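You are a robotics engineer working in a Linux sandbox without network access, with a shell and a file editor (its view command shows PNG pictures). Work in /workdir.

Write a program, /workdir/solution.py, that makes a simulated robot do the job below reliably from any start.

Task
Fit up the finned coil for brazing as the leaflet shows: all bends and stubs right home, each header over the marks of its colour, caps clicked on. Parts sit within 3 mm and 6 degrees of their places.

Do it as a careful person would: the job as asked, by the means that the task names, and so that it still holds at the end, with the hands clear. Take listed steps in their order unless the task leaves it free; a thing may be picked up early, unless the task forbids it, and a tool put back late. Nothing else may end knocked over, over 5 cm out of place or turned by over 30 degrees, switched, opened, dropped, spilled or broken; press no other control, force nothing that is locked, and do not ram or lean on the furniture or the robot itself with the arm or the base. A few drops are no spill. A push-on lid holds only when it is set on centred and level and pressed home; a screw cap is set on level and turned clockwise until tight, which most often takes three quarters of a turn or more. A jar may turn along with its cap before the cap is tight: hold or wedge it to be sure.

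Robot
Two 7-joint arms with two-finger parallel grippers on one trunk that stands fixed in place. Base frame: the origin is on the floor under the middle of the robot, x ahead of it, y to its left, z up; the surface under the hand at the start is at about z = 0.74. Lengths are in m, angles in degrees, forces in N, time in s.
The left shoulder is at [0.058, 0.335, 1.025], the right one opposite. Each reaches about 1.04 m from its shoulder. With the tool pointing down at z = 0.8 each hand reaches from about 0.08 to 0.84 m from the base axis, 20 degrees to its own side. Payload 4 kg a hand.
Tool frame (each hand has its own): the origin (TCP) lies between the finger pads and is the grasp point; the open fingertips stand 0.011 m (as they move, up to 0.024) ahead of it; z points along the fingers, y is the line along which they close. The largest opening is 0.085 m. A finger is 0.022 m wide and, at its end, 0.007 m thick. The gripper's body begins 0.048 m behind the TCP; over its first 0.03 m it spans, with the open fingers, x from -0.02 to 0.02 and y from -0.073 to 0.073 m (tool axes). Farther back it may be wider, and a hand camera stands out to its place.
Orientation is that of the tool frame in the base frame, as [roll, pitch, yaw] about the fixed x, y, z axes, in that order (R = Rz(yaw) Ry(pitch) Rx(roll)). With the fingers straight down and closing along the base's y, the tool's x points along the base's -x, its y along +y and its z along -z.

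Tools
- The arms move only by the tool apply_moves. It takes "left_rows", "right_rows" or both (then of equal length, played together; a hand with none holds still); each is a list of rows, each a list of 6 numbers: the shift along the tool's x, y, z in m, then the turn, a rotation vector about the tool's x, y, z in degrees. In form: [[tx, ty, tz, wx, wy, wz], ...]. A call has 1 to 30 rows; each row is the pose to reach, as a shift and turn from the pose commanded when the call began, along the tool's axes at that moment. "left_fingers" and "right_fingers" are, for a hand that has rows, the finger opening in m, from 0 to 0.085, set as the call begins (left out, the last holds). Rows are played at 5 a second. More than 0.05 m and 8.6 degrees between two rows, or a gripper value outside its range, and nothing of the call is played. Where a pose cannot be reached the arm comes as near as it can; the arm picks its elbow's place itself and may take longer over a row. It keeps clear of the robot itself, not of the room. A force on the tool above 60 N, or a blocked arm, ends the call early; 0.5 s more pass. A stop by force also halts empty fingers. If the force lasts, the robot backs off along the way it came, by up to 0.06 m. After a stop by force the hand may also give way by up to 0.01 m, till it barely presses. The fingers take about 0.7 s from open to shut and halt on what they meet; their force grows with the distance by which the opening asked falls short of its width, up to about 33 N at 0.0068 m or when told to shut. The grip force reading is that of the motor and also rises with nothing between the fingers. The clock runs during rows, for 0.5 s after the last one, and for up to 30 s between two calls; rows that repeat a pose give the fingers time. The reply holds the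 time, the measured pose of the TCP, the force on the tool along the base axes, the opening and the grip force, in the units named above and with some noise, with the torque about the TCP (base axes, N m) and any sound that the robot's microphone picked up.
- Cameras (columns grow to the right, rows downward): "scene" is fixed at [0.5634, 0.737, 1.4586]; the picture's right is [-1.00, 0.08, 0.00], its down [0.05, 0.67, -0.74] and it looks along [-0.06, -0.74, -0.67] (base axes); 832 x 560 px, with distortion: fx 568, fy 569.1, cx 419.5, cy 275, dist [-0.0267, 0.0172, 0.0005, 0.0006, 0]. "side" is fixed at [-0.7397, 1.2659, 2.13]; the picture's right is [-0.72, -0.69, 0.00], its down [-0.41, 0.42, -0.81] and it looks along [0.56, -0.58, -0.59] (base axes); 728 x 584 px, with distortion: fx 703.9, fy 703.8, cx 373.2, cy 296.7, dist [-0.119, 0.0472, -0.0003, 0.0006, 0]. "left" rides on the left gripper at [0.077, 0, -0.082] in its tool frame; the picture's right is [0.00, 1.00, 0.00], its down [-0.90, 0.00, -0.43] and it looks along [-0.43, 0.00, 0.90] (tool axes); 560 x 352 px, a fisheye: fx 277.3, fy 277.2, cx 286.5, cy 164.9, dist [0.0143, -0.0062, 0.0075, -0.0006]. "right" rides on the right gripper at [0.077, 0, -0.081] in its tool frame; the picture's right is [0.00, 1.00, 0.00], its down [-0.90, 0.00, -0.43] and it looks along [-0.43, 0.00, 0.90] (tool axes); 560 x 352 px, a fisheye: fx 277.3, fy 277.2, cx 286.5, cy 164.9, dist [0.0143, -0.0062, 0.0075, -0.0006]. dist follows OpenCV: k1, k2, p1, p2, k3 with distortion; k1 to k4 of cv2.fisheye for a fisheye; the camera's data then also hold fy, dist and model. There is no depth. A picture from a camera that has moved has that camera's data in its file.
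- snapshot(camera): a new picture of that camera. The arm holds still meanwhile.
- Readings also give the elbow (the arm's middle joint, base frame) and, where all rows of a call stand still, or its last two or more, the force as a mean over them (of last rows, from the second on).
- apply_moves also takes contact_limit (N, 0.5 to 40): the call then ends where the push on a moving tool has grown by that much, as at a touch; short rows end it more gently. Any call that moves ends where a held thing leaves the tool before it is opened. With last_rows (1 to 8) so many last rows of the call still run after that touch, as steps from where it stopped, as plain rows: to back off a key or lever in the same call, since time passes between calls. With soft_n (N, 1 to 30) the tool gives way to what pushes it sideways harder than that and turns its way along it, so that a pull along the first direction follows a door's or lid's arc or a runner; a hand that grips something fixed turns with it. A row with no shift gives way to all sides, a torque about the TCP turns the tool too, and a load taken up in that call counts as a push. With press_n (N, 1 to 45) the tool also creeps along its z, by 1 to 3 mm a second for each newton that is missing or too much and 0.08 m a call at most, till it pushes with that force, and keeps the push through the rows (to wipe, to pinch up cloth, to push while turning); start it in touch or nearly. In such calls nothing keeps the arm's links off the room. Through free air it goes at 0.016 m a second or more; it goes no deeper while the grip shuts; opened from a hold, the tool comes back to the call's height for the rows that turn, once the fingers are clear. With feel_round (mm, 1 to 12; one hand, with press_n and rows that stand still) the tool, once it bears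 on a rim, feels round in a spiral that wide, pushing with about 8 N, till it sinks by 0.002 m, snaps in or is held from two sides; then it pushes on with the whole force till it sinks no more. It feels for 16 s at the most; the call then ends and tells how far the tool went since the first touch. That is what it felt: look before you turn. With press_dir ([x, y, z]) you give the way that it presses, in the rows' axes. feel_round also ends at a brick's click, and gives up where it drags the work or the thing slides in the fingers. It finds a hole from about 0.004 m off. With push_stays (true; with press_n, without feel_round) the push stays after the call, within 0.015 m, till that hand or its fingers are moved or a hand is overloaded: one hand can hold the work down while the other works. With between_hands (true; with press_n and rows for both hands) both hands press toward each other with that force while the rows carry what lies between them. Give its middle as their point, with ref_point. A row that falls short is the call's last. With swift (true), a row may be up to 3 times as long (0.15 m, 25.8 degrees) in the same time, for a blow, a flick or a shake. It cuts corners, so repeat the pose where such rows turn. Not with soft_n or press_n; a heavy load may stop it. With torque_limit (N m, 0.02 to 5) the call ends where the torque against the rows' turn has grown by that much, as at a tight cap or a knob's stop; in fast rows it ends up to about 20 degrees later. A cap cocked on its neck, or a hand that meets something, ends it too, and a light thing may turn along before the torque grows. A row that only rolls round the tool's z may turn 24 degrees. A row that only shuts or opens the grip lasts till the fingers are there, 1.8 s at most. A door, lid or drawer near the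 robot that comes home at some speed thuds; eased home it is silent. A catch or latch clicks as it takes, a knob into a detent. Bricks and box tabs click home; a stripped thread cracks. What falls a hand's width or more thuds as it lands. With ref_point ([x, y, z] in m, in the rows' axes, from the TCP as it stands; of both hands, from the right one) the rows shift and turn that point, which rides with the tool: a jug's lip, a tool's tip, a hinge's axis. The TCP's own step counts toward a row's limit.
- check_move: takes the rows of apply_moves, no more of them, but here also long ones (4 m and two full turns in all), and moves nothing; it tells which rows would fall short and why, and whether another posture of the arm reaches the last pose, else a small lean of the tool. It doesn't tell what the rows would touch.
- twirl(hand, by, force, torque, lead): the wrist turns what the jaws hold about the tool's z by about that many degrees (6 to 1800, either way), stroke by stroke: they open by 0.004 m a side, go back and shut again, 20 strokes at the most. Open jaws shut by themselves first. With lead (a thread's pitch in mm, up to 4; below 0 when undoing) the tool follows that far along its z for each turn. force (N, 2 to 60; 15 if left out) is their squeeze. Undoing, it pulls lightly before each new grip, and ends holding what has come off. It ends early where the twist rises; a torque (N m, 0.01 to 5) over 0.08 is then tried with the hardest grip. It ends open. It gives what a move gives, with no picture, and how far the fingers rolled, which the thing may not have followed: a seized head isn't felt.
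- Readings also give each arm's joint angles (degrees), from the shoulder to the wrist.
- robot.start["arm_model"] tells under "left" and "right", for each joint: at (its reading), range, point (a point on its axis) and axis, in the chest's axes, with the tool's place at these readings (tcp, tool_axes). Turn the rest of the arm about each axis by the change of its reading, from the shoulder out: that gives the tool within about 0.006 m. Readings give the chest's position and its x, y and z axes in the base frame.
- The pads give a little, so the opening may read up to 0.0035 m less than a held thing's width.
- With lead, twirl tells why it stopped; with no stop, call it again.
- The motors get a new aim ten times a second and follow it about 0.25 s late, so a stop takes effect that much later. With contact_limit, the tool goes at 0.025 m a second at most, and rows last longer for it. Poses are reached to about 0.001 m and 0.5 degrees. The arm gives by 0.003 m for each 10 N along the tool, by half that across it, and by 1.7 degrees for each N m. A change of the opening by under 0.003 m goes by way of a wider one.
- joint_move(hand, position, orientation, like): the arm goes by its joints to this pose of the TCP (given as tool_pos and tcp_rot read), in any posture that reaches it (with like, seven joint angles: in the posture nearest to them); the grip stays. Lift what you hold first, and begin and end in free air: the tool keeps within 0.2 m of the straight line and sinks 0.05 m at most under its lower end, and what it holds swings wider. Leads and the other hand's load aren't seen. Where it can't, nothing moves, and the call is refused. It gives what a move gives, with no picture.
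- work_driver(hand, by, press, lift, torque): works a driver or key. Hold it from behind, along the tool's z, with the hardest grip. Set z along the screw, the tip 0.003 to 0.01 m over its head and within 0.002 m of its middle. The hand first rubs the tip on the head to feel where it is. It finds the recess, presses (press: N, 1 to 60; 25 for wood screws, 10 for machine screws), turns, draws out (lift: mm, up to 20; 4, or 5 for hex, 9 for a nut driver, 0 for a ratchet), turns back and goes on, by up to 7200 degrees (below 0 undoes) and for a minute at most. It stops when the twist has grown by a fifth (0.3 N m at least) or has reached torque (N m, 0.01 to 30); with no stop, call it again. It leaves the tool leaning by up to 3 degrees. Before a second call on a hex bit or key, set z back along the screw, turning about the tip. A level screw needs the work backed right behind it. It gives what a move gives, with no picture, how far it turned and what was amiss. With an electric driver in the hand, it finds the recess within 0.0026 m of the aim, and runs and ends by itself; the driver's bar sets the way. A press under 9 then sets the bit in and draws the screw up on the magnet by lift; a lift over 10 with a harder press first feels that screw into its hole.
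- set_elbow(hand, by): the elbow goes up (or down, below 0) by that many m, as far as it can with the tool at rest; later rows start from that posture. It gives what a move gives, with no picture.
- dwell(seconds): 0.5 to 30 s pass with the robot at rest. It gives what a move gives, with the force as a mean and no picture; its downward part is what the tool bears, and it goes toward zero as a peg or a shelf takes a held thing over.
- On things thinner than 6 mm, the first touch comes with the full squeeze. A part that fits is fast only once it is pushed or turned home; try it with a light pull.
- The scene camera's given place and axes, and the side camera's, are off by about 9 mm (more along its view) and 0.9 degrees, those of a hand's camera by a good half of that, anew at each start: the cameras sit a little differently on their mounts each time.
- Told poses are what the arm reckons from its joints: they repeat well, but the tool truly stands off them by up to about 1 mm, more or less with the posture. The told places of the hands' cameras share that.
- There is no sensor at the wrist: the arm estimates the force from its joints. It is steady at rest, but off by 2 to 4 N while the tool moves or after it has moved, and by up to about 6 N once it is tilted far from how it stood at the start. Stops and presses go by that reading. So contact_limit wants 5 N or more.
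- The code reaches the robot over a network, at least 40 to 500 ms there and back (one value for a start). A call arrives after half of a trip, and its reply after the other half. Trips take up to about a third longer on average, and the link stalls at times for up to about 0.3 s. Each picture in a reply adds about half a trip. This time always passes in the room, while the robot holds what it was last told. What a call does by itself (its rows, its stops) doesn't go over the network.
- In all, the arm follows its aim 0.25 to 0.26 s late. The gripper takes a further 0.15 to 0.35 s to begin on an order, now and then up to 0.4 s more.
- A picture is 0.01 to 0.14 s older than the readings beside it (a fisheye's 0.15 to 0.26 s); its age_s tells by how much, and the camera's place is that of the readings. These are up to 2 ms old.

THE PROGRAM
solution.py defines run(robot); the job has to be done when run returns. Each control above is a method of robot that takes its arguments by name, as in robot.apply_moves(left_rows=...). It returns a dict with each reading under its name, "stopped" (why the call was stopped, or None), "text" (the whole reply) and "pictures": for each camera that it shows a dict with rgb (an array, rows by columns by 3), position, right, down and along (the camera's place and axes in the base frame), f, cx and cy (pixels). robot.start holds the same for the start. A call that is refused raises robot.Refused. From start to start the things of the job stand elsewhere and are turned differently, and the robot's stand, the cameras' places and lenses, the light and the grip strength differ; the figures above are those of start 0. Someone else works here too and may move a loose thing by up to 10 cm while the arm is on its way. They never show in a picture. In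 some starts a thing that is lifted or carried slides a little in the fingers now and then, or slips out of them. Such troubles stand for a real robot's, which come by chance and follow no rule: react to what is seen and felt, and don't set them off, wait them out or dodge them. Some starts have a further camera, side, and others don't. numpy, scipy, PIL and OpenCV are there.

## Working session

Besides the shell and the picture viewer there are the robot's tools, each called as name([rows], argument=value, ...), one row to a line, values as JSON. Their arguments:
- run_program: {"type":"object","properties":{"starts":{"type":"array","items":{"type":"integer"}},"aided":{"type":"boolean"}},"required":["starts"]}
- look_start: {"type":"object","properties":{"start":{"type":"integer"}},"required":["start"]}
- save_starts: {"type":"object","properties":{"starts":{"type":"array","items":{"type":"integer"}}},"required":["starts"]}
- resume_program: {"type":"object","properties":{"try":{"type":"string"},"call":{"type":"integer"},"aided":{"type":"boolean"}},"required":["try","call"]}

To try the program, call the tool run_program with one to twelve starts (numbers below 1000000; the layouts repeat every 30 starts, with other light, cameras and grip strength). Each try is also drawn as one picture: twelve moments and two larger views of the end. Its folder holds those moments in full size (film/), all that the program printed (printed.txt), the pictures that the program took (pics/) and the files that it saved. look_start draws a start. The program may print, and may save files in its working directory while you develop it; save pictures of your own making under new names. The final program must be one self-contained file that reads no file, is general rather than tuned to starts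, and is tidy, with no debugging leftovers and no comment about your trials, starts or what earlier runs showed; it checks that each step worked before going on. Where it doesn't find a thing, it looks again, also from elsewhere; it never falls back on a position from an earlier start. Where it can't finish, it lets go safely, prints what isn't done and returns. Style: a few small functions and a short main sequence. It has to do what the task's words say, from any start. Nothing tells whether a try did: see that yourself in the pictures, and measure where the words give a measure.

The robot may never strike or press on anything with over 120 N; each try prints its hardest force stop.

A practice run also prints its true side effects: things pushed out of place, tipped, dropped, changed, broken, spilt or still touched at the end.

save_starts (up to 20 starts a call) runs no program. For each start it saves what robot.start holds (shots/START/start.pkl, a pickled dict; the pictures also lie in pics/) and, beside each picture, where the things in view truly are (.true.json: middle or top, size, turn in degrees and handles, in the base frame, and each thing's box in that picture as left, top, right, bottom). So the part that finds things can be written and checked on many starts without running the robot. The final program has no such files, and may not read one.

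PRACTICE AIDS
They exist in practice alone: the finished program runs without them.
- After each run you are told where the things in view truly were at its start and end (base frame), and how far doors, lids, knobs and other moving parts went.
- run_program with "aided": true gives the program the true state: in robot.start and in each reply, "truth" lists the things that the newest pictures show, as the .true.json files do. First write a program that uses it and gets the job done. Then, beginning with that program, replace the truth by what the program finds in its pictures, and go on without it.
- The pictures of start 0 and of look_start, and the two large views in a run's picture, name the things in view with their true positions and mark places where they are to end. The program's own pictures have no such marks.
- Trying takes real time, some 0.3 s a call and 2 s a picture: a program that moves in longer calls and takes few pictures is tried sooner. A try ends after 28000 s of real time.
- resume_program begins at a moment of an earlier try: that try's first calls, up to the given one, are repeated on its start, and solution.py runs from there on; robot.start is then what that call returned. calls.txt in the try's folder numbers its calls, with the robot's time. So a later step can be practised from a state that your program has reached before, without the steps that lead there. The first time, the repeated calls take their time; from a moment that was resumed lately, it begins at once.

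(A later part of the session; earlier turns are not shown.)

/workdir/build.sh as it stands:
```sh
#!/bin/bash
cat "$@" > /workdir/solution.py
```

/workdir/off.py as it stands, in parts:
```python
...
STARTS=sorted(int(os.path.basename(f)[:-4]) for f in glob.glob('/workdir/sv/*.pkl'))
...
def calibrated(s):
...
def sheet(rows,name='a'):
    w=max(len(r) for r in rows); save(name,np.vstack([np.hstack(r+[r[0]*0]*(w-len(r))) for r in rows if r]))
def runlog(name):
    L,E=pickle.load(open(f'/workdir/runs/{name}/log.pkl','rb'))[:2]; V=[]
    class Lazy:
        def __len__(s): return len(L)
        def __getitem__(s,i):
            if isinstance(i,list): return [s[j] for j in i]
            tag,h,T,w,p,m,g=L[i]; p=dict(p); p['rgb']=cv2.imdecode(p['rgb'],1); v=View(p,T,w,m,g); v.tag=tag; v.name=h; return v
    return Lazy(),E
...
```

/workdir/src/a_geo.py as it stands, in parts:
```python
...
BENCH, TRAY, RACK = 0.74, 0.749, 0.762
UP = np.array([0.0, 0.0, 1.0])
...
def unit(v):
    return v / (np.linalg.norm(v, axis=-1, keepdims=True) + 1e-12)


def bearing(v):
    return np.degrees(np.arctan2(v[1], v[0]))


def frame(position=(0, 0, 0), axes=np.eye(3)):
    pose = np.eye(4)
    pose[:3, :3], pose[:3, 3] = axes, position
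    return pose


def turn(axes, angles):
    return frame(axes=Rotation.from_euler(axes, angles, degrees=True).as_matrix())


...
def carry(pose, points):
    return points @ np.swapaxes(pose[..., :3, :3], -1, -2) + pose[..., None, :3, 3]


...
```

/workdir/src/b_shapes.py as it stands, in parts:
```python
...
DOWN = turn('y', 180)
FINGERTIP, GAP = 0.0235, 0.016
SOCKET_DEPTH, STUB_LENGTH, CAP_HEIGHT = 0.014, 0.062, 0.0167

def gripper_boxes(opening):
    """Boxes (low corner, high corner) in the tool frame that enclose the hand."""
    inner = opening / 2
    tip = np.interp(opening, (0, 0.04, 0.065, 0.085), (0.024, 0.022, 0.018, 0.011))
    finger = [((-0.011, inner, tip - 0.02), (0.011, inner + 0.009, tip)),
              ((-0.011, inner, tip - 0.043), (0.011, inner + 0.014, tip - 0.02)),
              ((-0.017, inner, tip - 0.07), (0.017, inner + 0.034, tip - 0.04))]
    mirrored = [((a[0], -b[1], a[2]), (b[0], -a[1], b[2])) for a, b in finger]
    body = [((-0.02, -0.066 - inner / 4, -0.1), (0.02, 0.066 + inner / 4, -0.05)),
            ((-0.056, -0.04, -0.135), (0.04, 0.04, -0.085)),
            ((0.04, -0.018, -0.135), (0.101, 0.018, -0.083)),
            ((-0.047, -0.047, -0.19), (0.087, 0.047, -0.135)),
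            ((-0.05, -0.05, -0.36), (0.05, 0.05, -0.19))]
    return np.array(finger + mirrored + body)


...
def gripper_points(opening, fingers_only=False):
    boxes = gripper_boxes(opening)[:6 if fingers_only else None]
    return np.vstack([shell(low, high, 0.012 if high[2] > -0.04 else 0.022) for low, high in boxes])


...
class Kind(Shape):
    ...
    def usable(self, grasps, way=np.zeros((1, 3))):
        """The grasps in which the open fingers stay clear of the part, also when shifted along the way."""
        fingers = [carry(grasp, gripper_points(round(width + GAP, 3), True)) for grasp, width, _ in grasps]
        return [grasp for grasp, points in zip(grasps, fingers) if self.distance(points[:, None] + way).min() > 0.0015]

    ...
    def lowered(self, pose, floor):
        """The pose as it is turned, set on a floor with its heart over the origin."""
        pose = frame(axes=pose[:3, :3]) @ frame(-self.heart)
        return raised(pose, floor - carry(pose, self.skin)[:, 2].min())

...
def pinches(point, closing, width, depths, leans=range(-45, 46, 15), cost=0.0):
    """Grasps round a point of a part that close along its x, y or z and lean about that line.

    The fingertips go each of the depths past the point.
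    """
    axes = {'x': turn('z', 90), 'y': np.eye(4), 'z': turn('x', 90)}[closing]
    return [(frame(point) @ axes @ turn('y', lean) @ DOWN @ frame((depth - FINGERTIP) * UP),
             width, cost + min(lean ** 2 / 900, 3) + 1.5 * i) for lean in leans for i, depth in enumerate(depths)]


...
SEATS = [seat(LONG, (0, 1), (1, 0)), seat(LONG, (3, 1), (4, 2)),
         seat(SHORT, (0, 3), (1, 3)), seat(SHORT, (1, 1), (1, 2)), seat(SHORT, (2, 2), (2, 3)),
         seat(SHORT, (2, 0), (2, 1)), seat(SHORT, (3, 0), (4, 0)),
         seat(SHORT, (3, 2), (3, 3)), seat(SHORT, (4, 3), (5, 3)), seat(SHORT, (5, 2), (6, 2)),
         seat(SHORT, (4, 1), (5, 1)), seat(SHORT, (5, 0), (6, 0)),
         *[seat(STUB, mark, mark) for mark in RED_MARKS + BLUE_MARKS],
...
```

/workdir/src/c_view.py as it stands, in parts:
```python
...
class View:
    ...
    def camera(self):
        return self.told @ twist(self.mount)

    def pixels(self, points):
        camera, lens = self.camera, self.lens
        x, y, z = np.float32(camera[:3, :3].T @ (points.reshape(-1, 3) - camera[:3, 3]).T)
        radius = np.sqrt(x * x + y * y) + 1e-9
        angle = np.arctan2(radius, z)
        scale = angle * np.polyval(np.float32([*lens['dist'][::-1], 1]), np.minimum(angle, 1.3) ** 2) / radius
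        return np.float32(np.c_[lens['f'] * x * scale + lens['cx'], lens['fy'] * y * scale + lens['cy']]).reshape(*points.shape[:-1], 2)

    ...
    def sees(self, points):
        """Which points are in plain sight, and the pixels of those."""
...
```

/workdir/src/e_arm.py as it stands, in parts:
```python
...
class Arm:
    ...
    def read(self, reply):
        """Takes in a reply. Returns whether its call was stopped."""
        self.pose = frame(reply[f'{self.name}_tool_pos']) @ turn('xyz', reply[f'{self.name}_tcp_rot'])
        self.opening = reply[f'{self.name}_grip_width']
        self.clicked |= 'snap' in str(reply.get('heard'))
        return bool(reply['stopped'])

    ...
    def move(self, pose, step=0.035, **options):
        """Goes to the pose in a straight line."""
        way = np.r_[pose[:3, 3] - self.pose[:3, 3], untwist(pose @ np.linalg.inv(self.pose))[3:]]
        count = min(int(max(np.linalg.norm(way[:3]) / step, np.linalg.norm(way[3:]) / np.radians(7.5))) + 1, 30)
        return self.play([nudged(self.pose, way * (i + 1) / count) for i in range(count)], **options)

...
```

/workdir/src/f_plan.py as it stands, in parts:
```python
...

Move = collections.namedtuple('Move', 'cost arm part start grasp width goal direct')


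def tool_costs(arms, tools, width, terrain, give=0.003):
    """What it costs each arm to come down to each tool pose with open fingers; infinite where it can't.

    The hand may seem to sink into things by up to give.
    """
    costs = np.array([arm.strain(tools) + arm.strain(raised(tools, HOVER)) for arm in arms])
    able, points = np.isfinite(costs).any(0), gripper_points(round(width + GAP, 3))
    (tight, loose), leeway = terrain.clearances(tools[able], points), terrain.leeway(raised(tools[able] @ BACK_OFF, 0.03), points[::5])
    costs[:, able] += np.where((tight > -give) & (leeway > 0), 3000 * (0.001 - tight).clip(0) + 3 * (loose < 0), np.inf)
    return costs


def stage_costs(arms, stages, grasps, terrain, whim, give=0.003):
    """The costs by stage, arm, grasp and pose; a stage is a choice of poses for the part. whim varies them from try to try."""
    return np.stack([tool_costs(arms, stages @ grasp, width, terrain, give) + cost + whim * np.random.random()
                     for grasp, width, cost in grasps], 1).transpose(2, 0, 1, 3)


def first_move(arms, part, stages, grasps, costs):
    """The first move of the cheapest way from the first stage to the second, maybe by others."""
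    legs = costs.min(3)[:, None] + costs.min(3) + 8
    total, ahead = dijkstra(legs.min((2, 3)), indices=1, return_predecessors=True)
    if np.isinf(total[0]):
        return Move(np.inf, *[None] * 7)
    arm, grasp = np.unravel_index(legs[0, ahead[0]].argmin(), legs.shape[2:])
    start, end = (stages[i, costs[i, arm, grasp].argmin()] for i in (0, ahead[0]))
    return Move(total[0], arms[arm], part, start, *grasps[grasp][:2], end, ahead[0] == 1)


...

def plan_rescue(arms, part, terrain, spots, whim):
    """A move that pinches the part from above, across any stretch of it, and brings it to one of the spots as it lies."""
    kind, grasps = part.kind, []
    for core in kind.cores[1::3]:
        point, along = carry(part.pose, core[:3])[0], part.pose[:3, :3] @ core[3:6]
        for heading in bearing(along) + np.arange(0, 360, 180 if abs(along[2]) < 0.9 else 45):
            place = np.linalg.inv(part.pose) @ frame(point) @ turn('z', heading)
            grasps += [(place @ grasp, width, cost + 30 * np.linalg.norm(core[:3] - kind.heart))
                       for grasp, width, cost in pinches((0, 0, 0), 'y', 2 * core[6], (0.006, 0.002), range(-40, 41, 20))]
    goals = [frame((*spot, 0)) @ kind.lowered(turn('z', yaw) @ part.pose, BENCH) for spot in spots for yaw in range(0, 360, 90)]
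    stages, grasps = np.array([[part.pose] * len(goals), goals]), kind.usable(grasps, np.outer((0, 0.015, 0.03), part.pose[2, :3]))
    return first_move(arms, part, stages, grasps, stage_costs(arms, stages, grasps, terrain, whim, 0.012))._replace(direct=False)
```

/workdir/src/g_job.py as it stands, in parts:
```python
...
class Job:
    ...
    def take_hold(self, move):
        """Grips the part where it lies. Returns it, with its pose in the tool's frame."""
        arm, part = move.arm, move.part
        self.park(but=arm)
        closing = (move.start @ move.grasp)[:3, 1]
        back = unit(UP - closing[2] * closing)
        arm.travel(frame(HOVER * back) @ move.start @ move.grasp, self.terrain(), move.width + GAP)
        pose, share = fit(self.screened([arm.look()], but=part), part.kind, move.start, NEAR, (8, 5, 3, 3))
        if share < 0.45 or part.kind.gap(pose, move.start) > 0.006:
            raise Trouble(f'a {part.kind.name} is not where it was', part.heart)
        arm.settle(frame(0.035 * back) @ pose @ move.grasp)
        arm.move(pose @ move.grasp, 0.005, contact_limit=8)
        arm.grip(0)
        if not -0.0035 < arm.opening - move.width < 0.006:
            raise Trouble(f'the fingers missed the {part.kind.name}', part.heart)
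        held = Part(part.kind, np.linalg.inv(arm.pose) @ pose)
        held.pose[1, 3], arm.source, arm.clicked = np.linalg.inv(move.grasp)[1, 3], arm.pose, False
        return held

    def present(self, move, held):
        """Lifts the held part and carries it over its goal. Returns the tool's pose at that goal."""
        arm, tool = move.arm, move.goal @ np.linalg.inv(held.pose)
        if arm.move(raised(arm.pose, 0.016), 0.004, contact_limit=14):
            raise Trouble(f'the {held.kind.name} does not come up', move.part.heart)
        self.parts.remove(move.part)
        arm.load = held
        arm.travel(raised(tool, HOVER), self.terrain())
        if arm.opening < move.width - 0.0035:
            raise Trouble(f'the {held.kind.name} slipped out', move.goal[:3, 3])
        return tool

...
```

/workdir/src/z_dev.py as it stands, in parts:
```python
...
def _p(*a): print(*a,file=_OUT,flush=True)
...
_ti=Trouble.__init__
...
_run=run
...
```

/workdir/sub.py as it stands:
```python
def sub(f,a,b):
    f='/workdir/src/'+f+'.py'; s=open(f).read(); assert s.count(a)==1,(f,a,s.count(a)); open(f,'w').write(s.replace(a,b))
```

View /workdir/tmp/a.png

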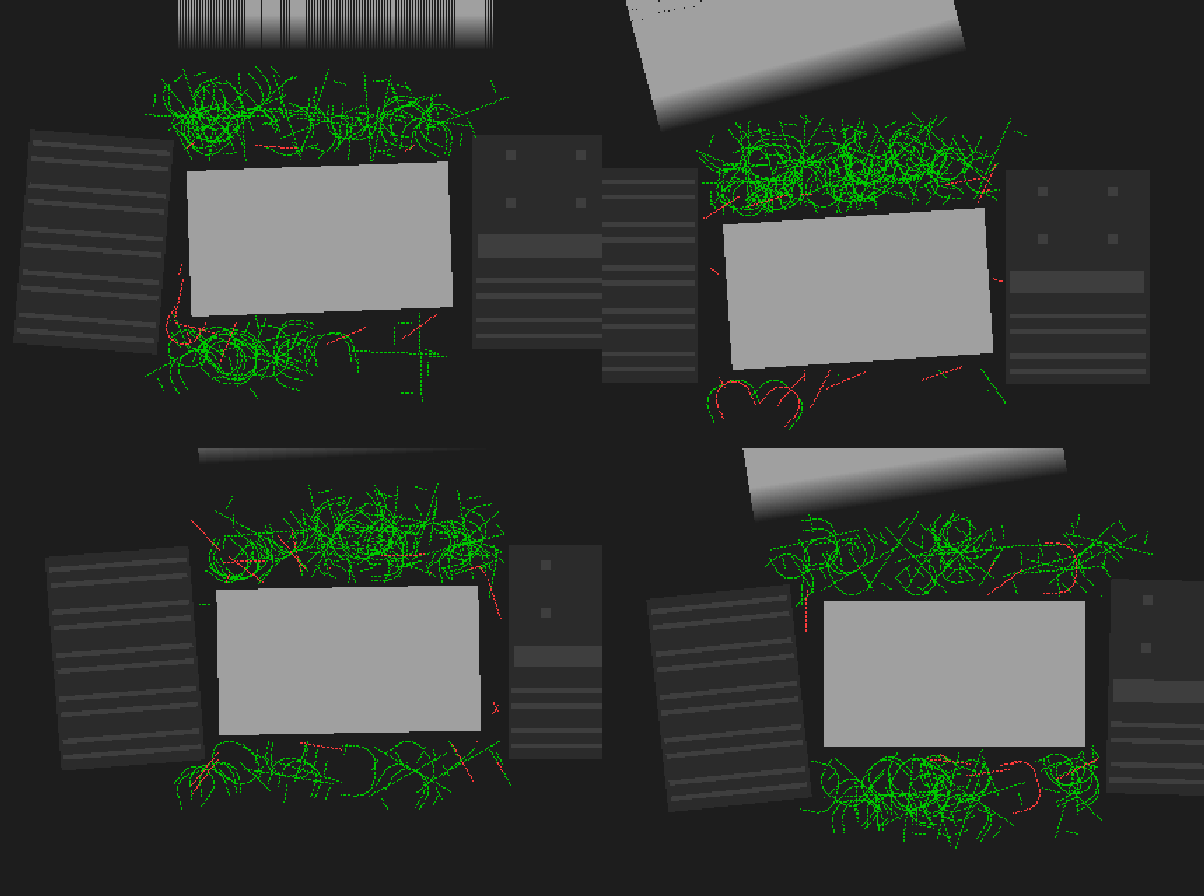

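```bash
cd /workdir && python - <<'EOF'
from sub import sub
sub('b_shapes','''def gripper_boxes(opening):
    """Boxes (low corner, high corner) in the tool frame that enclose the hand."""
    inner = opening / 2
    tip = np.interp(opening, (0, 0.04, 0.065, 0.085), (0.024, 0.022, 0.018, 0.011))
''','''def fingertip(opening):
    """How far the fingertips stand ahead of the TCP."""
    return np.interp(opening, (0, 0.03, 0.04, 0.065, 0.085), (0.0235, 0.0235, 0.022, 0.018, 0.011))


def gripper_boxes(opening):
    """Boxes (low corner, high corner) in the tool frame that enclose the hand."""
    inner, tip = opening / 2, fingertip(opening + 0.005)
''')
sub('b_shapes','FINGERTIP, GAP = 0.0235, 0.016','GAP = 0.016')
sub('b_shapes','(depth - FINGERTIP)','(depth - fingertip(width))')
s=open('src/f_plan.py').read(); a=s.index('def plan_rescue')
s=s[:a]+'''def pinches_from_above(part):
    """Yields sets of grasps that close level on a stretch of the part as it lies, from any side. One that is aslant turns it."""
    kind = part.kind
    for core, heading, aside in itertools.product(kind.cores[1::3], range(0, 360, 30), (0, -0.006, 0.006)):
        place = frame(carry(part.pose, core[:3])[0]) @ turn('z', heading + bearing(part.pose[:3, :3] @ core[3:6]))
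        place = np.linalg.inv(part.pose) @ place @ frame((aside, 0, 0))
        x, y, _ = carry(np.linalg.inv(place), kind.skin).T
        spans = [y[(abs(x) < 0.011) & (abs(y) < reach)] for reach in (0.025, 0.07)]
        for width, middle in {(round(np.ptp(span), 3), (span.min() + span.max()) / 2) for span in spans}:
            cost = 30 * np.linalg.norm(core[:3] - kind.heart) + 300 * abs(aside) + 200 * min(width - 2 * core[6], 0.03)
            if width + GAP < 0.085:
                yield [(place @ grasp, *rest) for grasp, *rest in pinches((0, middle, 0), 'y', width, (0.006, 0.002), cost=cost)]


def plan_rescue(arms, part, terrain, spots, whim):
    """A move that pinches the part wherever the hand has room, and brings it to one of the spots as it lies."""
    kind, options = part.kind, []
    for grasps in pinches_from_above(part):
        poses, widths, costs = map(np.array, zip(*grasps))
        costs += tool_costs(arms, part.pose @ poses, widths[0], terrain, 0.012).min(0) + whim * np.random.random(len(costs))
        options += [option for option in zip(costs, grasps) if np.isfinite(option[0])]
    options.sort(key=lambda option: option[0])
    grasps = kind.usable([grasp for _, grasp in options[:200]], np.outer((0, 0.015, 0.03), part.pose[2, :3]))[:60]
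    if not grasps:
        return NO_MOVE
    goals = [frame((*spot, 0)) @ kind.lowered(turn('z', yaw) @ part.pose, BENCH) for spot in spots for yaw in range(0, 360, 45)]
    stages = np.array([[part.pose] * len(goals), goals])
    return first_move(arms, part, stages, grasps, stage_costs(arms, stages, grasps, terrain, whim, 0.012))._replace(direct=False)
'''
open('src/f_plan.py','w').write(s)
sub('f_plan','''        return Move(np.inf, *[None] * 7)
''','''        return NO_MOVE
''')
sub('f_plan','''width goal direct')
''','''width goal direct')
NO_MOVE = Move(np.inf, *[None] * 7)
''')
sub('f_plan','''    able, points = np.isfinite(costs).any(0), gripper_points(round(width + GAP, 3))
''','''    able, points = np.isfinite(costs).any(0), gripper_points(round(width + GAP, 3))
    if width > 0.03:
        points = np.r_[points, gripper_points(0.03, True) - 0.005 * UP]
''')
sub('g_job','''        if not -0.0035 < arm.opening - move.width < 0.006:''','''        if not (move.width if move.direct else 0.016) - 0.0035 < arm.opening < move.width + 0.006:''')
sub('g_job','''        arm, tool = move.arm, move.goal @ np.linalg.inv(held.pose)
''','''        arm, width, tool = move.arm, move.arm.opening, move.goal @ np.linalg.inv(held.pose)
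''')
sub('g_job','if arm.opening < move.width - 0.0035:','if arm.opening < width - 0.0035:')
EOF
python - <<'EOF'
import numpy as np
for w in (.032,.038,.044,.06,.078,.085): print(w,np.interp(w,(0, 0.04, 0.065, 0.085), (0.024, 0.022, 0.018, 0.011)),np.interp(w+.005,(0, 0.03, 0.04, 0.065, 0.085), (0.0235, 0.0235, 0.022, 0.018, 0.011)))
EOF
```

```text
0.032 0.0224 0.022449999999999998
0.038 0.022099999999999998 0.02152
0.044 0.02136 0.02056
0.06 0.018799999999999997 0.018
0.078 0.01345 0.011699999999999999
0.085 0.011 0.011
```

```bash
cd /workdir && python - <<'EOF'
from sub import sub
sub('b_shapes','(0, 0.03, 0.04, 0.065, 0.085), (0.0235, 0.0235, 0.022, 0.018, 0.011)','(0, 0.025, 0.04, 0.065, 0.085), (0.024, 0.0235, 0.022, 0.018, 0.011)')
sub('b_shapes','fingertip(opening + 0.005)','fingertip(opening)')
sub('f_plan','''    The hand may seem to sink into things by up to give.''','''    The hand may seem to sink into things by up to give. Wide fingers also need room on their way in.''')
EOF
export OMP_NUM_THREADS=1 OPENBLAS_NUM_THREADS=1; time python c53.py 25 stub "red cap" "short bend"
```

```text
stub 100 fail 1 direct 25 t 1.6 walls [7]
red cap 100 fail 6 direct 31 t 1.4 walls [3, 5, 6, 6, 7, 9]
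short bend 100 fail 0 direct 0 t 0.8 walls []
real	3m19.627s
user	6m31.626s
sys	0m0.740s
```

View /workdir/tmp/a.png

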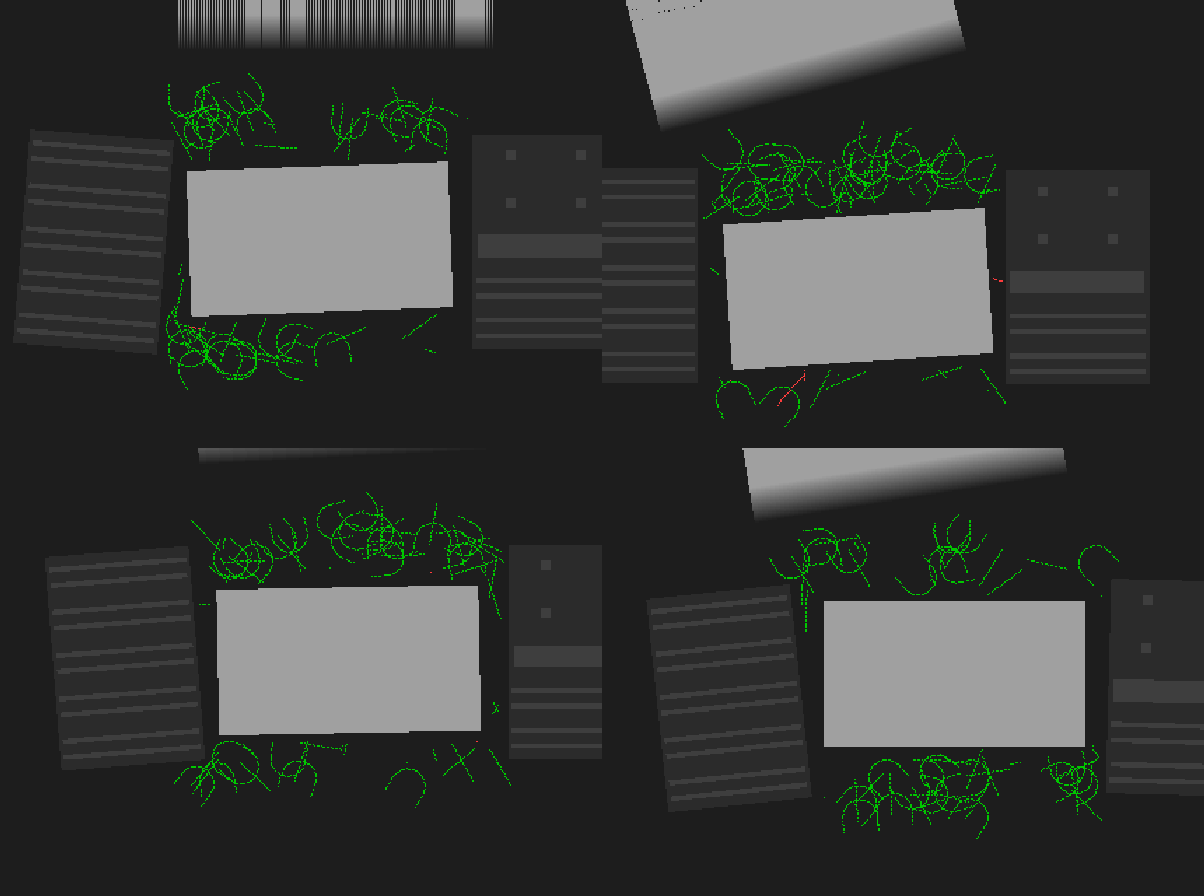

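```bash
cd /workdir && python - <<'EOF'
from sub import sub
sub('f_plan','def pinches_from_above(part):','def pinches_from_above(part, whim):')
sub('f_plan','in pinches_from_above(part):','in pinches_from_above(part, whim):')
sub('f_plan','''        place = frame(carry(part.pose, core[:3])[0]) @ turn('z', heading + bearing(part.pose[:3, :3] @ core[3:6]))
        place = np.linalg.inv(part.pose) @ place @ frame((aside, 0, 0))
''','''        heading += bearing(part.pose[:3, :3] @ core[3:6]) + whim * np.random.uniform(-3, 3)
        place = np.linalg.inv(part.pose) @ frame(carry(part.pose, core[:3])[0]) @ turn('z', heading) @ frame((aside, 0, 0))
''')
sub('f_plan','(0, -0.006, 0.006)','(0, -0.007, 0.007)')
sub('z_dev','''def _myti(self,m,spot=None): _ti(self,m,spot); _p('TROUBLE',m,spot,'after v',len(_LOG)-1)''','''_TR=[]
class _Stop(Exception): pass
def _myti(self,m,spot=None):
    _ti(self,m,spot); _p('TROUBLE',m,spot,'after v',len(_LOG)-1); _TR.append(m)
    if len(_TR)>=4 and len(set(_TR[-4:]))==1 and 'lost' not in m: raise _Stop(m)''')
sub('z_dev','''    try: _run(robot)
''','''    try: _run(robot)
    except _Stop as e: print('DEV STOP',e)
''')
sub('z_dev',"""home z {(m.goal@m.grasp)[2,3]:.4f}""","""w {m.width:.3f} home z {(m.goal@m.grasp)[2,3]:.4f}""")
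EOF
./build.sh src/*.py && python -c "import solution" && rm -f dev.txt; cp -r src old/src_0320
```

```text
(no output)
```

run_program(starts=[26,41,43,47,59,42])

```text
start 26: the program ran to its end; ended at 1561 s after 986 calls; force stops 0; side effects: none; picture: runs/021_start26/film.png
truly, at the start (base frame, m): finned coil middle [0.498, 0.043, 0.792], turned -88.0 degrees; short bend middle [0.375, 0.428, 0.776], turned -94.0 degrees; short bend middle [0.368, 0.328, 0.776], turned -94.0 degrees; short bend middle [0.437, 0.423, 0.776], turned -94.0 degrees; short bend middle [0.429, 0.323, 0.776], turned -94.0 degrees; short bend middle [0.499, 0.419, 0.776], turned -94.0 degrees; short bend middle [0.491, 0.319, 0.776], turned -94.0 degrees; short bend middle [0.56, 0.414, 0.776], turned -94.0 degrees; short bend middle [0.553, 0.315, 0.776], turned -94.0 degrees; short bend middle [0.622, 0.41, 0.776], turned -94.0 degrees; short bend middle [0.615, 0.31, 0.776], turned -94.0 degrees; long bend middle [0.374, -0.24, 0.776], turned -90.0 degrees; long bend middle [0.432, -0.24, 0.776], turned -90.0 degrees; stub tube middle [0.31, -0.304, 0.771], turned -76.0 degrees; stub tube middle [0.602, -0.328, 0.78], turned -168.0 degrees; stub tube middle [0.683, -0.324, 0.771], turned -140.0 degrees
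truly, at the end (base frame, m): finned coil middle [0.498, 0.043, 0.792], turned -88.0 degrees; short bend middle [0.428, -0.085, 0.857], turned -88.0 degrees; short bend middle [0.576, -0.029, 0.857], turned 92.0 degrees; short bend middle [0.528, -0.081, 0.857], turned -88.0 degrees; short bend middle [0.476, -0.033, 0.857], turned 92.0 degrees; short bend middle [0.424, 0.015, 0.857], turned -88.0 degrees; short bend middle [0.546, 0.095, 0.857], turned 2.0 degrees; short bend middle [0.494, 0.143, 0.857], turned 2.0 degrees; short bend middle [0.548, 0.045, 0.857], turned -178.0 degrees; short bend middle [0.446, 0.091, 0.857], turned 2.0 degrees; short bend middle [0.568, 0.17, 0.857], turned -88.0 degrees; long bend middle [0.499, 0.018, 0.857], turned -43.0 degrees; long bend middle [0.444, 0.166, 0.857], turned 47.0 degrees; stub tube middle [0.579, -0.104, 0.861], turned 61.0 degrees; stub tube middle [0.479, -0.108, 0.861], turned -150.0 degrees; stub tube middle [0.518, 0.194, 0.861], turned -9.0 degrees
All parts are home.
views 108 real 1444 cpu 60 mem 391 elbow -0.45

start 41: the program ran to its end; ended at 2635 s after 1580 calls; force stops 0; side effects: none; picture: runs/021_start41/film.png
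truly, at the start (base frame, m): finned coil middle [0.546, 0.107, 0.792], turned -89.0 degrees; short bend middle [0.374, 0.47, 0.776], turned -90.0 degrees; short bend middle [0.374, 0.37, 0.776], turned -90.0 degrees; short bend middle [0.436, 0.47, 0.776], turned -90.0 degrees; short bend middle [0.436, 0.37, 0.776], turned -90.0 degrees; short bend middle [0.498, 0.47, 0.776], turned -90.0 degrees; short bend middle [0.498, 0.37, 0.776], turned -90.0 degrees; short bend middle [0.56, 0.47, 0.776], turned -90.0 degrees; short bend middle [0.56, 0.37, 0.776], turned -90.0 degrees; short bend middle [0.622, 0.47, 0.776], turned -90.0 degrees; short bend middle [0.622, 0.37, 0.776], turned -90.0 degrees; long bend middle [0.365, -0.192, 0.776], turned -89.0 degrees; long bend middle [0.423, -0.191, 0.776], turned -89.0 degrees; stub tube middle [0.725, 0.163, 0.771], turned 91.0 degrees; stub tube middle [0.333, 0.029, 0.771], turned -61.0 degrees; stub tube middle [0.329, -0.366, 0.771], turned 175.0 degrees
truly, at the end (base frame, m): finned coil middle [0.546, 0.106, 0.792], turned -89.0 degrees; short bend middle [0.522, 0.031, 0.857], turned 91.0 degrees; short bend middle [0.494, 0.155, 0.857], turned -179.0 degrees; short bend middle [0.471, 0.08, 0.857], turned 91.0 degrees; short bend middle [0.543, 0.206, 0.857], turned -179.0 degrees; short bend middle [0.622, 0.033, 0.857], turned 91.0 degrees; short bend middle [0.473, -0.02, 0.857], turned 91.0 degrees; short bend middle [0.596, 0.108, 0.857], turned 1.0 degrees; short bend middle [0.618, 0.233, 0.857], turned 91.0 degrees; short bend middle [0.573, -0.018, 0.857], turned 91.0 degrees; short bend middle [0.595, 0.158, 0.857], turned 2.0 degrees; long bend middle [0.546, 0.081, 0.857], turned -44.0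 degrees; long bend middle [0.493, 0.23, 0.857], turned 46.0 degrees; stub tube middle [0.624, -0.042, 0.861], turned 141.0 degrees; stub tube middle [0.567, 0.257, 0.861], turned -4.0 degrees; stub tube middle [0.524, -0.044, 0.861], turned -142.0 degrees
Looking again: the left arm was held up, or lost its load
Looking again: the left arm was held up, or lost its load
All parts are home.
views 185 real 2087 cpu 98 mem 421 elbow -0.38

start 43: the program ran to its end; ended at 1433 s after 943 calls; force stops 0; side effects: none; picture: runs/021_start43/film.png
truly, at the start (base frame, m): finned coil middle [0.477, -0.002, 0.792], turned -89.0 degrees; short bend middle [0.36, 0.363, 0.776], turned -90.0 degrees; short bend middle [0.36, 0.263, 0.776], turned -90.0 degrees; short bend middle [0.422, 0.363, 0.776], turned -90.0 degrees; short bend middle [0.422, 0.263, 0.776], turned -90.0 degrees; short bend middle [0.484, 0.363, 0.776], turned -90.0 degrees; short bend middle [0.484, 0.263, 0.776], turned -90.0 degrees; short bend middle [0.546, 0.364, 0.776], turned -90.0 degrees; short bend middle [0.546, 0.264, 0.776], turned -90.0 degrees; short bend middle [0.608, 0.364, 0.776], turned -90.0 degrees; short bend middle [0.608, 0.264, 0.776], turned -90.0 degrees; long bend middle [0.374, -0.29, 0.776], turned -90.0 degrees; long bend middle [0.432, -0.29, 0.776], turned -90.0 degrees; stub tube middle [0.685, -0.204, 0.771], turned -89.0 degrees; stub tube middle [0.665, -0.123, 0.771], turned -90.0 degrees; stub tube middle [0.646, -0.392, 0.78], turned -10.0 degrees
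truly, at the end (base frame, m): finned coil middle [0.478, -0.002, 0.792], turned -89.0 degrees; short bend middle [0.403, -0.029, 0.857], turned 91.0 degrees; short bend middle [0.454, -0.078, 0.857], turned 91.0 degrees; short bend middle [0.554, -0.076, 0.857], turned 91.0 degrees; short bend middle [0.505, -0.127, 0.857], turned 91.0 degrees; short bend middle [0.426, 0.046, 0.857], turned 2.0 degrees; short bend middle [0.527, -0.001, 0.857], turned 1.0 degrees; short bend middle [0.405, -0.129, 0.857], turned -89.0 degrees; short bend middle [0.526, 0.049, 0.857], turned 1.0 degrees; short bend middle [0.475, 0.098, 0.857], turned 1.0 degrees; short bend middle [0.549, 0.124, 0.857], turned 92.0 degrees; long bend middle [0.424, 0.121, 0.857], turned 46.0 degrees; long bend middle [0.478, -0.027, 0.857], turned -44.0 degrees; stub tube middle [0.499, 0.148, 0.861], turned -22.0 degrees; stub tube middle [0.399, 0.146, 0.861], turned 136.0 degrees; stub tube middle [0.556, -0.151, 0.861], turned -155.0 degrees
All parts are home.
views 102 real 1325 cpu 56 mem 388 elbow -0.43

start 47: the program ran to its end; ended at 4503 s after 2760 calls; force stops 0; side effects: none; picture: runs/021_start47/film.png
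truly, at the start (base frame, m): finned coil middle [0.553, -0.004, 0.792], turned -92.0 degrees; short bend middle [0.351, 0.375, 0.776], turned -90.0 degrees; short bend middle [0.35, 0.275, 0.776], turned -90.0 degrees; short bend middle [0.413, 0.374, 0.776], turned -90.0 degrees; short bend middle [0.412, 0.274, 0.776], turned -90.0 degrees; short bend middle [0.475, 0.374, 0.776], turned -90.0 degrees; short bend middle [0.474, 0.274, 0.776], turned -90.0 degrees; short bend middle [0.537, 0.374, 0.776], turned -90.0 degrees; short bend middle [0.536, 0.274, 0.776], turned -90.0 degrees; short bend middle [0.599, 0.373, 0.776], turned -90.0 degrees; short bend middle [0.598, 0.273, 0.776], turned -90.0 degrees; long bend middle [0.38, -0.293, 0.776], turned -91.0 degrees; long bend middle [0.438, -0.294, 0.776], turned -91.0 degrees; stub tube middle [0.751, -0.159, 0.771], turned -178.0 degrees; stub tube middle [0.793, -0.261, 0.771], turned 176.0 degrees; stub tube middle [0.312, -0.222, 0.771], turned 56.0 degrees
truly, at the end (base frame, m): finned coil middle [0.553, -0.004, 0.792], turned -92.0 degrees; short bend middle [0.525, -0.078, 0.857], turned 88.0 degrees; short bend middle [0.605, 0.044, 0.857], turned 178.0 degrees; short bend middle [0.625, -0.082, 0.857], turned -92.0 degrees; short bend middle [0.557, 0.096, 0.857], turned -2.0 degrees; short bend middle [0.603, -0.006, 0.857], turned 178.0 degrees; short bend middle [0.477, -0.027, 0.857], turned -92.0 degrees; short bend middle [0.574, -0.13, 0.857], turned -92.0 degrees; short bend middle [0.474, -0.127, 0.857], turned -92.0 degrees; short bend middle [0.505, 0.048, 0.857], turned 178.0 degrees; short bend middle [0.632, 0.118, 0.857], turned -92.0 degrees; long bend middle [0.507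, 0.123, 0.857], turned -137.0 degrees; long bend middle [0.552, -0.029, 0.857], turned -47.0 degrees; stub tube middle [0.583, 0.145, 0.861], turned -125.0 degrees; stub tube middle [0.623, -0.157, 0.861], turned 126.0 degrees; stub tube middle [0.483, 0.148, 0.861], turned 32.0 degrees
Looking again: the right arm was held up, or lost its load
Looking again: the left arm was held up, or lost its load
Looking again: a short bend is not where it was
Looking again: a short bend is not where it was
Looking again: a short bend is not where it was
Looking again: the left arm was held up, or lost its load
Looking again: a red cap is not where it was
All parts are home.
views 364 real 3228 cpu 197 mem 480 elbow -0.39

start 59: the program ran to its end; ended at 1504 s after 984 calls; force stops 0; side effects: none; picture: runs/021_start59/film.png
truly, at the start (base frame, m): finned coil middle [0.654, 0.152, 0.792], turned -87.0 degrees; short bend middle [0.413, 0.506, 0.767], turned -89.0 degrees; short bend middle [0.474, 0.42, 0.776], turned -90.0 degrees; short bend middle [0.536, 0.52, 0.776], turned -90.0 degrees; short bend middle [0.536, 0.42, 0.776], turned -90.0 degrees; short bend middle [0.598, 0.52, 0.776], turned -90.0 degrees; short bend middle [0.598, 0.42, 0.776], turned -90.0 degrees; short bend middle [0.66, 0.52, 0.776], turned -90.0 degrees; short bend middle [0.66, 0.42, 0.776], turned -90.0 degrees; short bend middle [0.722, 0.52, 0.776], turned -90.0 degrees; short bend middle [0.722, 0.42, 0.776], turned -90.0 degrees; long bend middle [0.474, -0.14, 0.776], turned -90.0 degrees; long bend middle [0.532, -0.14, 0.776], turned -90.0 degrees; stub tube middle [0.565, -0.064, 0.771], turned 14.0 degrees; stub tube middle [0.524, -0.328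, 0.771], turned -2.0 degrees; stub tube middle [0.704, -0.398, 0.771], turned -60.0 degrees
truly, at the end (base frame, m): finned coil middle [0.654, 0.152, 0.792], turned -87.0 degrees; short bend middle [0.723, 0.281, 0.857], turned -87.0 degrees; short bend middle [0.58, 0.124, 0.857], turned 93.0 degrees; short bend middle [0.685, 0.029, 0.857], turned -88.0 degrees; short bend middle [0.702, 0.205, 0.857], turned -177.0 degrees; short bend middle [0.733, 0.081, 0.857], turned 93.0 degrees; short bend middle [0.602, 0.2, 0.857], turned -178.0 degrees; short bend middle [0.704, 0.155, 0.857], turned 3.0 degrees; short bend middle [0.649, 0.252, 0.857], turned 2.0 degrees; short bend middle [0.585, 0.024, 0.857], turned 93.0 degrees; short bend middle [0.633, 0.076, 0.857], turned 93.0 degrees; long bend middle [0.598, 0.275, 0.857], turned 48.0 degrees; long bend middle [0.655, 0.127, 0.857], turned -42.0 degrees; stub tube middle [0.572, 0.298, 0.861], turned 63.0 degrees; stub tube middle [0.672, 0.303, 0.861], turned 65.0 degrees; stub tube middle [0.637, 0.001, 0.861], turned 10.0 degrees
All parts are home.
views 102 real 1417 cpu 52 mem 385 elbow -0.36

start 42: the program ran to its end; ended at 2025 s after 1442 calls; force stops 0; side effects: none; picture: runs/021_start42/film.png
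truly, at the start (base frame, m): finned coil middle [0.45, 0.047, 0.792], turned -97.0 degrees; short bend middle [0.272, 0.394, 0.767], turned 95.0 degrees; short bend middle [0.324, 0.32, 0.776], turned -90.0 degrees; short bend middle [0.386, 0.42, 0.776], turned -90.0 degrees; short bend middle [0.386, 0.32, 0.776], turned -90.0 degrees; short bend middle [0.448, 0.42, 0.776], turned -90.0 degrees; short bend middle [0.448, 0.32, 0.776], turned -90.0 degrees; short bend middle [0.51, 0.42, 0.776], turned -90.0 degrees; short bend middle [0.51, 0.32, 0.776], turned -90.0 degrees; short bend middle [0.572, 0.42, 0.776], turned -90.0 degrees; short bend middle [0.572, 0.32, 0.776], turned -90.0 degrees; long bend middle [0.324, -0.24, 0.776], turned -90.0 degrees; long bend middle [0.382, -0.24, 0.776], turned -90.0 degrees; stub tube middle [0.467, -0.306, 0.78], turned 115.0 degrees; stub tube middle [0.295, -0.014, 0.771], turned -9.0 degrees; stub tube middle [0.523, -0.416, 0.748], turned 180.0 degrees
truly, at the end (base frame, m): finned coil middle [0.45, 0.047, 0.792], turned -97.0 degrees; short bend middle [0.361, -0.069, 0.857], turned 84.0 degrees; short bend middle [0.516, -0.036, 0.857], turned -96.0 degrees; short bend middle [0.417, -0.025, 0.857], turned -97.0 degrees; short bend middle [0.373, 0.031, 0.857], turned 83.0 degrees; short bend middle [0.461, -0.08, 0.857], turned 83.0 degrees; short bend middle [0.505, 0.091, 0.857], turned -6.0 degrees; short bend middle [0.406, 0.103, 0.857], turned -7.0 degrees; short bend middle [0.539, 0.163, 0.857], turned 83.0 degrees; short bend middle [0.5, 0.042, 0.857], turned 173.0 degrees; short bend middle [0.461, 0.147, 0.857], turned 173.0 degrees; long bend middle [0.447, 0.022, 0.857], turned -52.0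 degrees; long bend middle [0.415, 0.177, 0.857], turned -141.0 degrees; stub tube middle [0.492, 0.193, 0.861], turned 120.0 degrees; stub tube middle [0.393, 0.205, 0.861], turned -60.0 degrees; stub tube middle [0.408, -0.099, 0.861], turned -93.0 degrees
Looking again: a stub is not where it was
All parts are home.
views 165 real 1798 cpu 91 mem 407 elbow -0.46
```

```bash
cd /workdir && cat > c54.py <<'EOF'
from off import *
# end views of runs: prefix
ims=[]
for f in sorted(glob.glob(f'runs/{sys.argv[1]}_*/log.pkl')):
    n=f.split('/')[1]; V,E=runlog(n); e=[e for e in E if e[0]=='survey'][-1]; vs=V[e[1]]; row=[]
    for i in (16,17):
        k=SEATS[i].kind; P=e[2]@SEATS[i].pose; c=carry(P,k.heart)[0]
        good=[v for v in vs if v.sees(carry(P,np.r_[k.skin[::20],[[0,0,.08],[0,0,-.05]]]))[0].all()]
        v=max(good,key=lambda v:abs(unit(v.camera[:3,3]-c)@P[:3,1])-1.2*np.linalg.norm(v.camera[:3,3]-c))
        X,Z=np.meshgrid(np.linspace(-.1,.1,220),np.linspace(.1,-.07,187)); d=unit(v.camera[:3,3]-c); r=unit(np.cross(UP,d)); u=np.cross(d,r)
        im=cv2.remap(v.rgb,v.pixels(c+X[...,None]*r+(Z[...,None]-.015)*u),None,cv2.INTER_CUBIC); row.append(im)
    im=np.hstack(row); cv2.putText(im,n[4:],(2,14),0,.5,(255,255,0),1); ims.append(im)
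sheet([ims[i:i+3] for i in range(0,len(ims),3)])
EOF
python c54.py '02[01]'; cp tmp/a.png tmp/b.png
cat > c55.py <<'EOF'
from off import *
seen={}
for f in sorted(glob.glob('runs/0[12]*/log.pkl'),reverse=True):
    n=f.split('/')[1]; s=int(n.split('start')[1])%30
    if s not in seen and int(n[:3])>=15: seen[s]=n
ims=[]
for s in range(30):
    if s in seen: V,E=runlog(seen[s]); e=[e for e in E if e[0]=='survey'][0]; vs=V[e[1]]; Lf=e[3][1][0]
    elif s in STARTS: vs,T,Lf=calibrated(s)
    else: print('none',s); continue
    Y,Z=np.meshgrid(np.linspace(-.055,-.215,220),np.linspace(.105,0,144)); P=carry(Lf,np.stack([0*Y,Y,Z],-1).reshape(-1,3)); c=P.mean(0)
    v=max(vs,key=lambda v:v.sees(P[::50])[0].mean()**4*(unit(c-v.camera[:3,3])@Lf[:3,0])/np.linalg.norm(c-v.camera[:3,3])**2)
    im=cv2.remap(v.rgb,v.pixels(P.reshape(144,220,3)),None,cv2.INTER_CUBIC); im=cv2.convertScaleAbs(im,alpha=220/np.percentile(im,90)); cv2.putText(im,str(s),(2,14),0,.5,(255,0,0),1); ims.append(im)
sheet([ims[i:i+6] for i in range(0,len(ims),6)])
EOF
python c55.py
```

```text
(no output)
```

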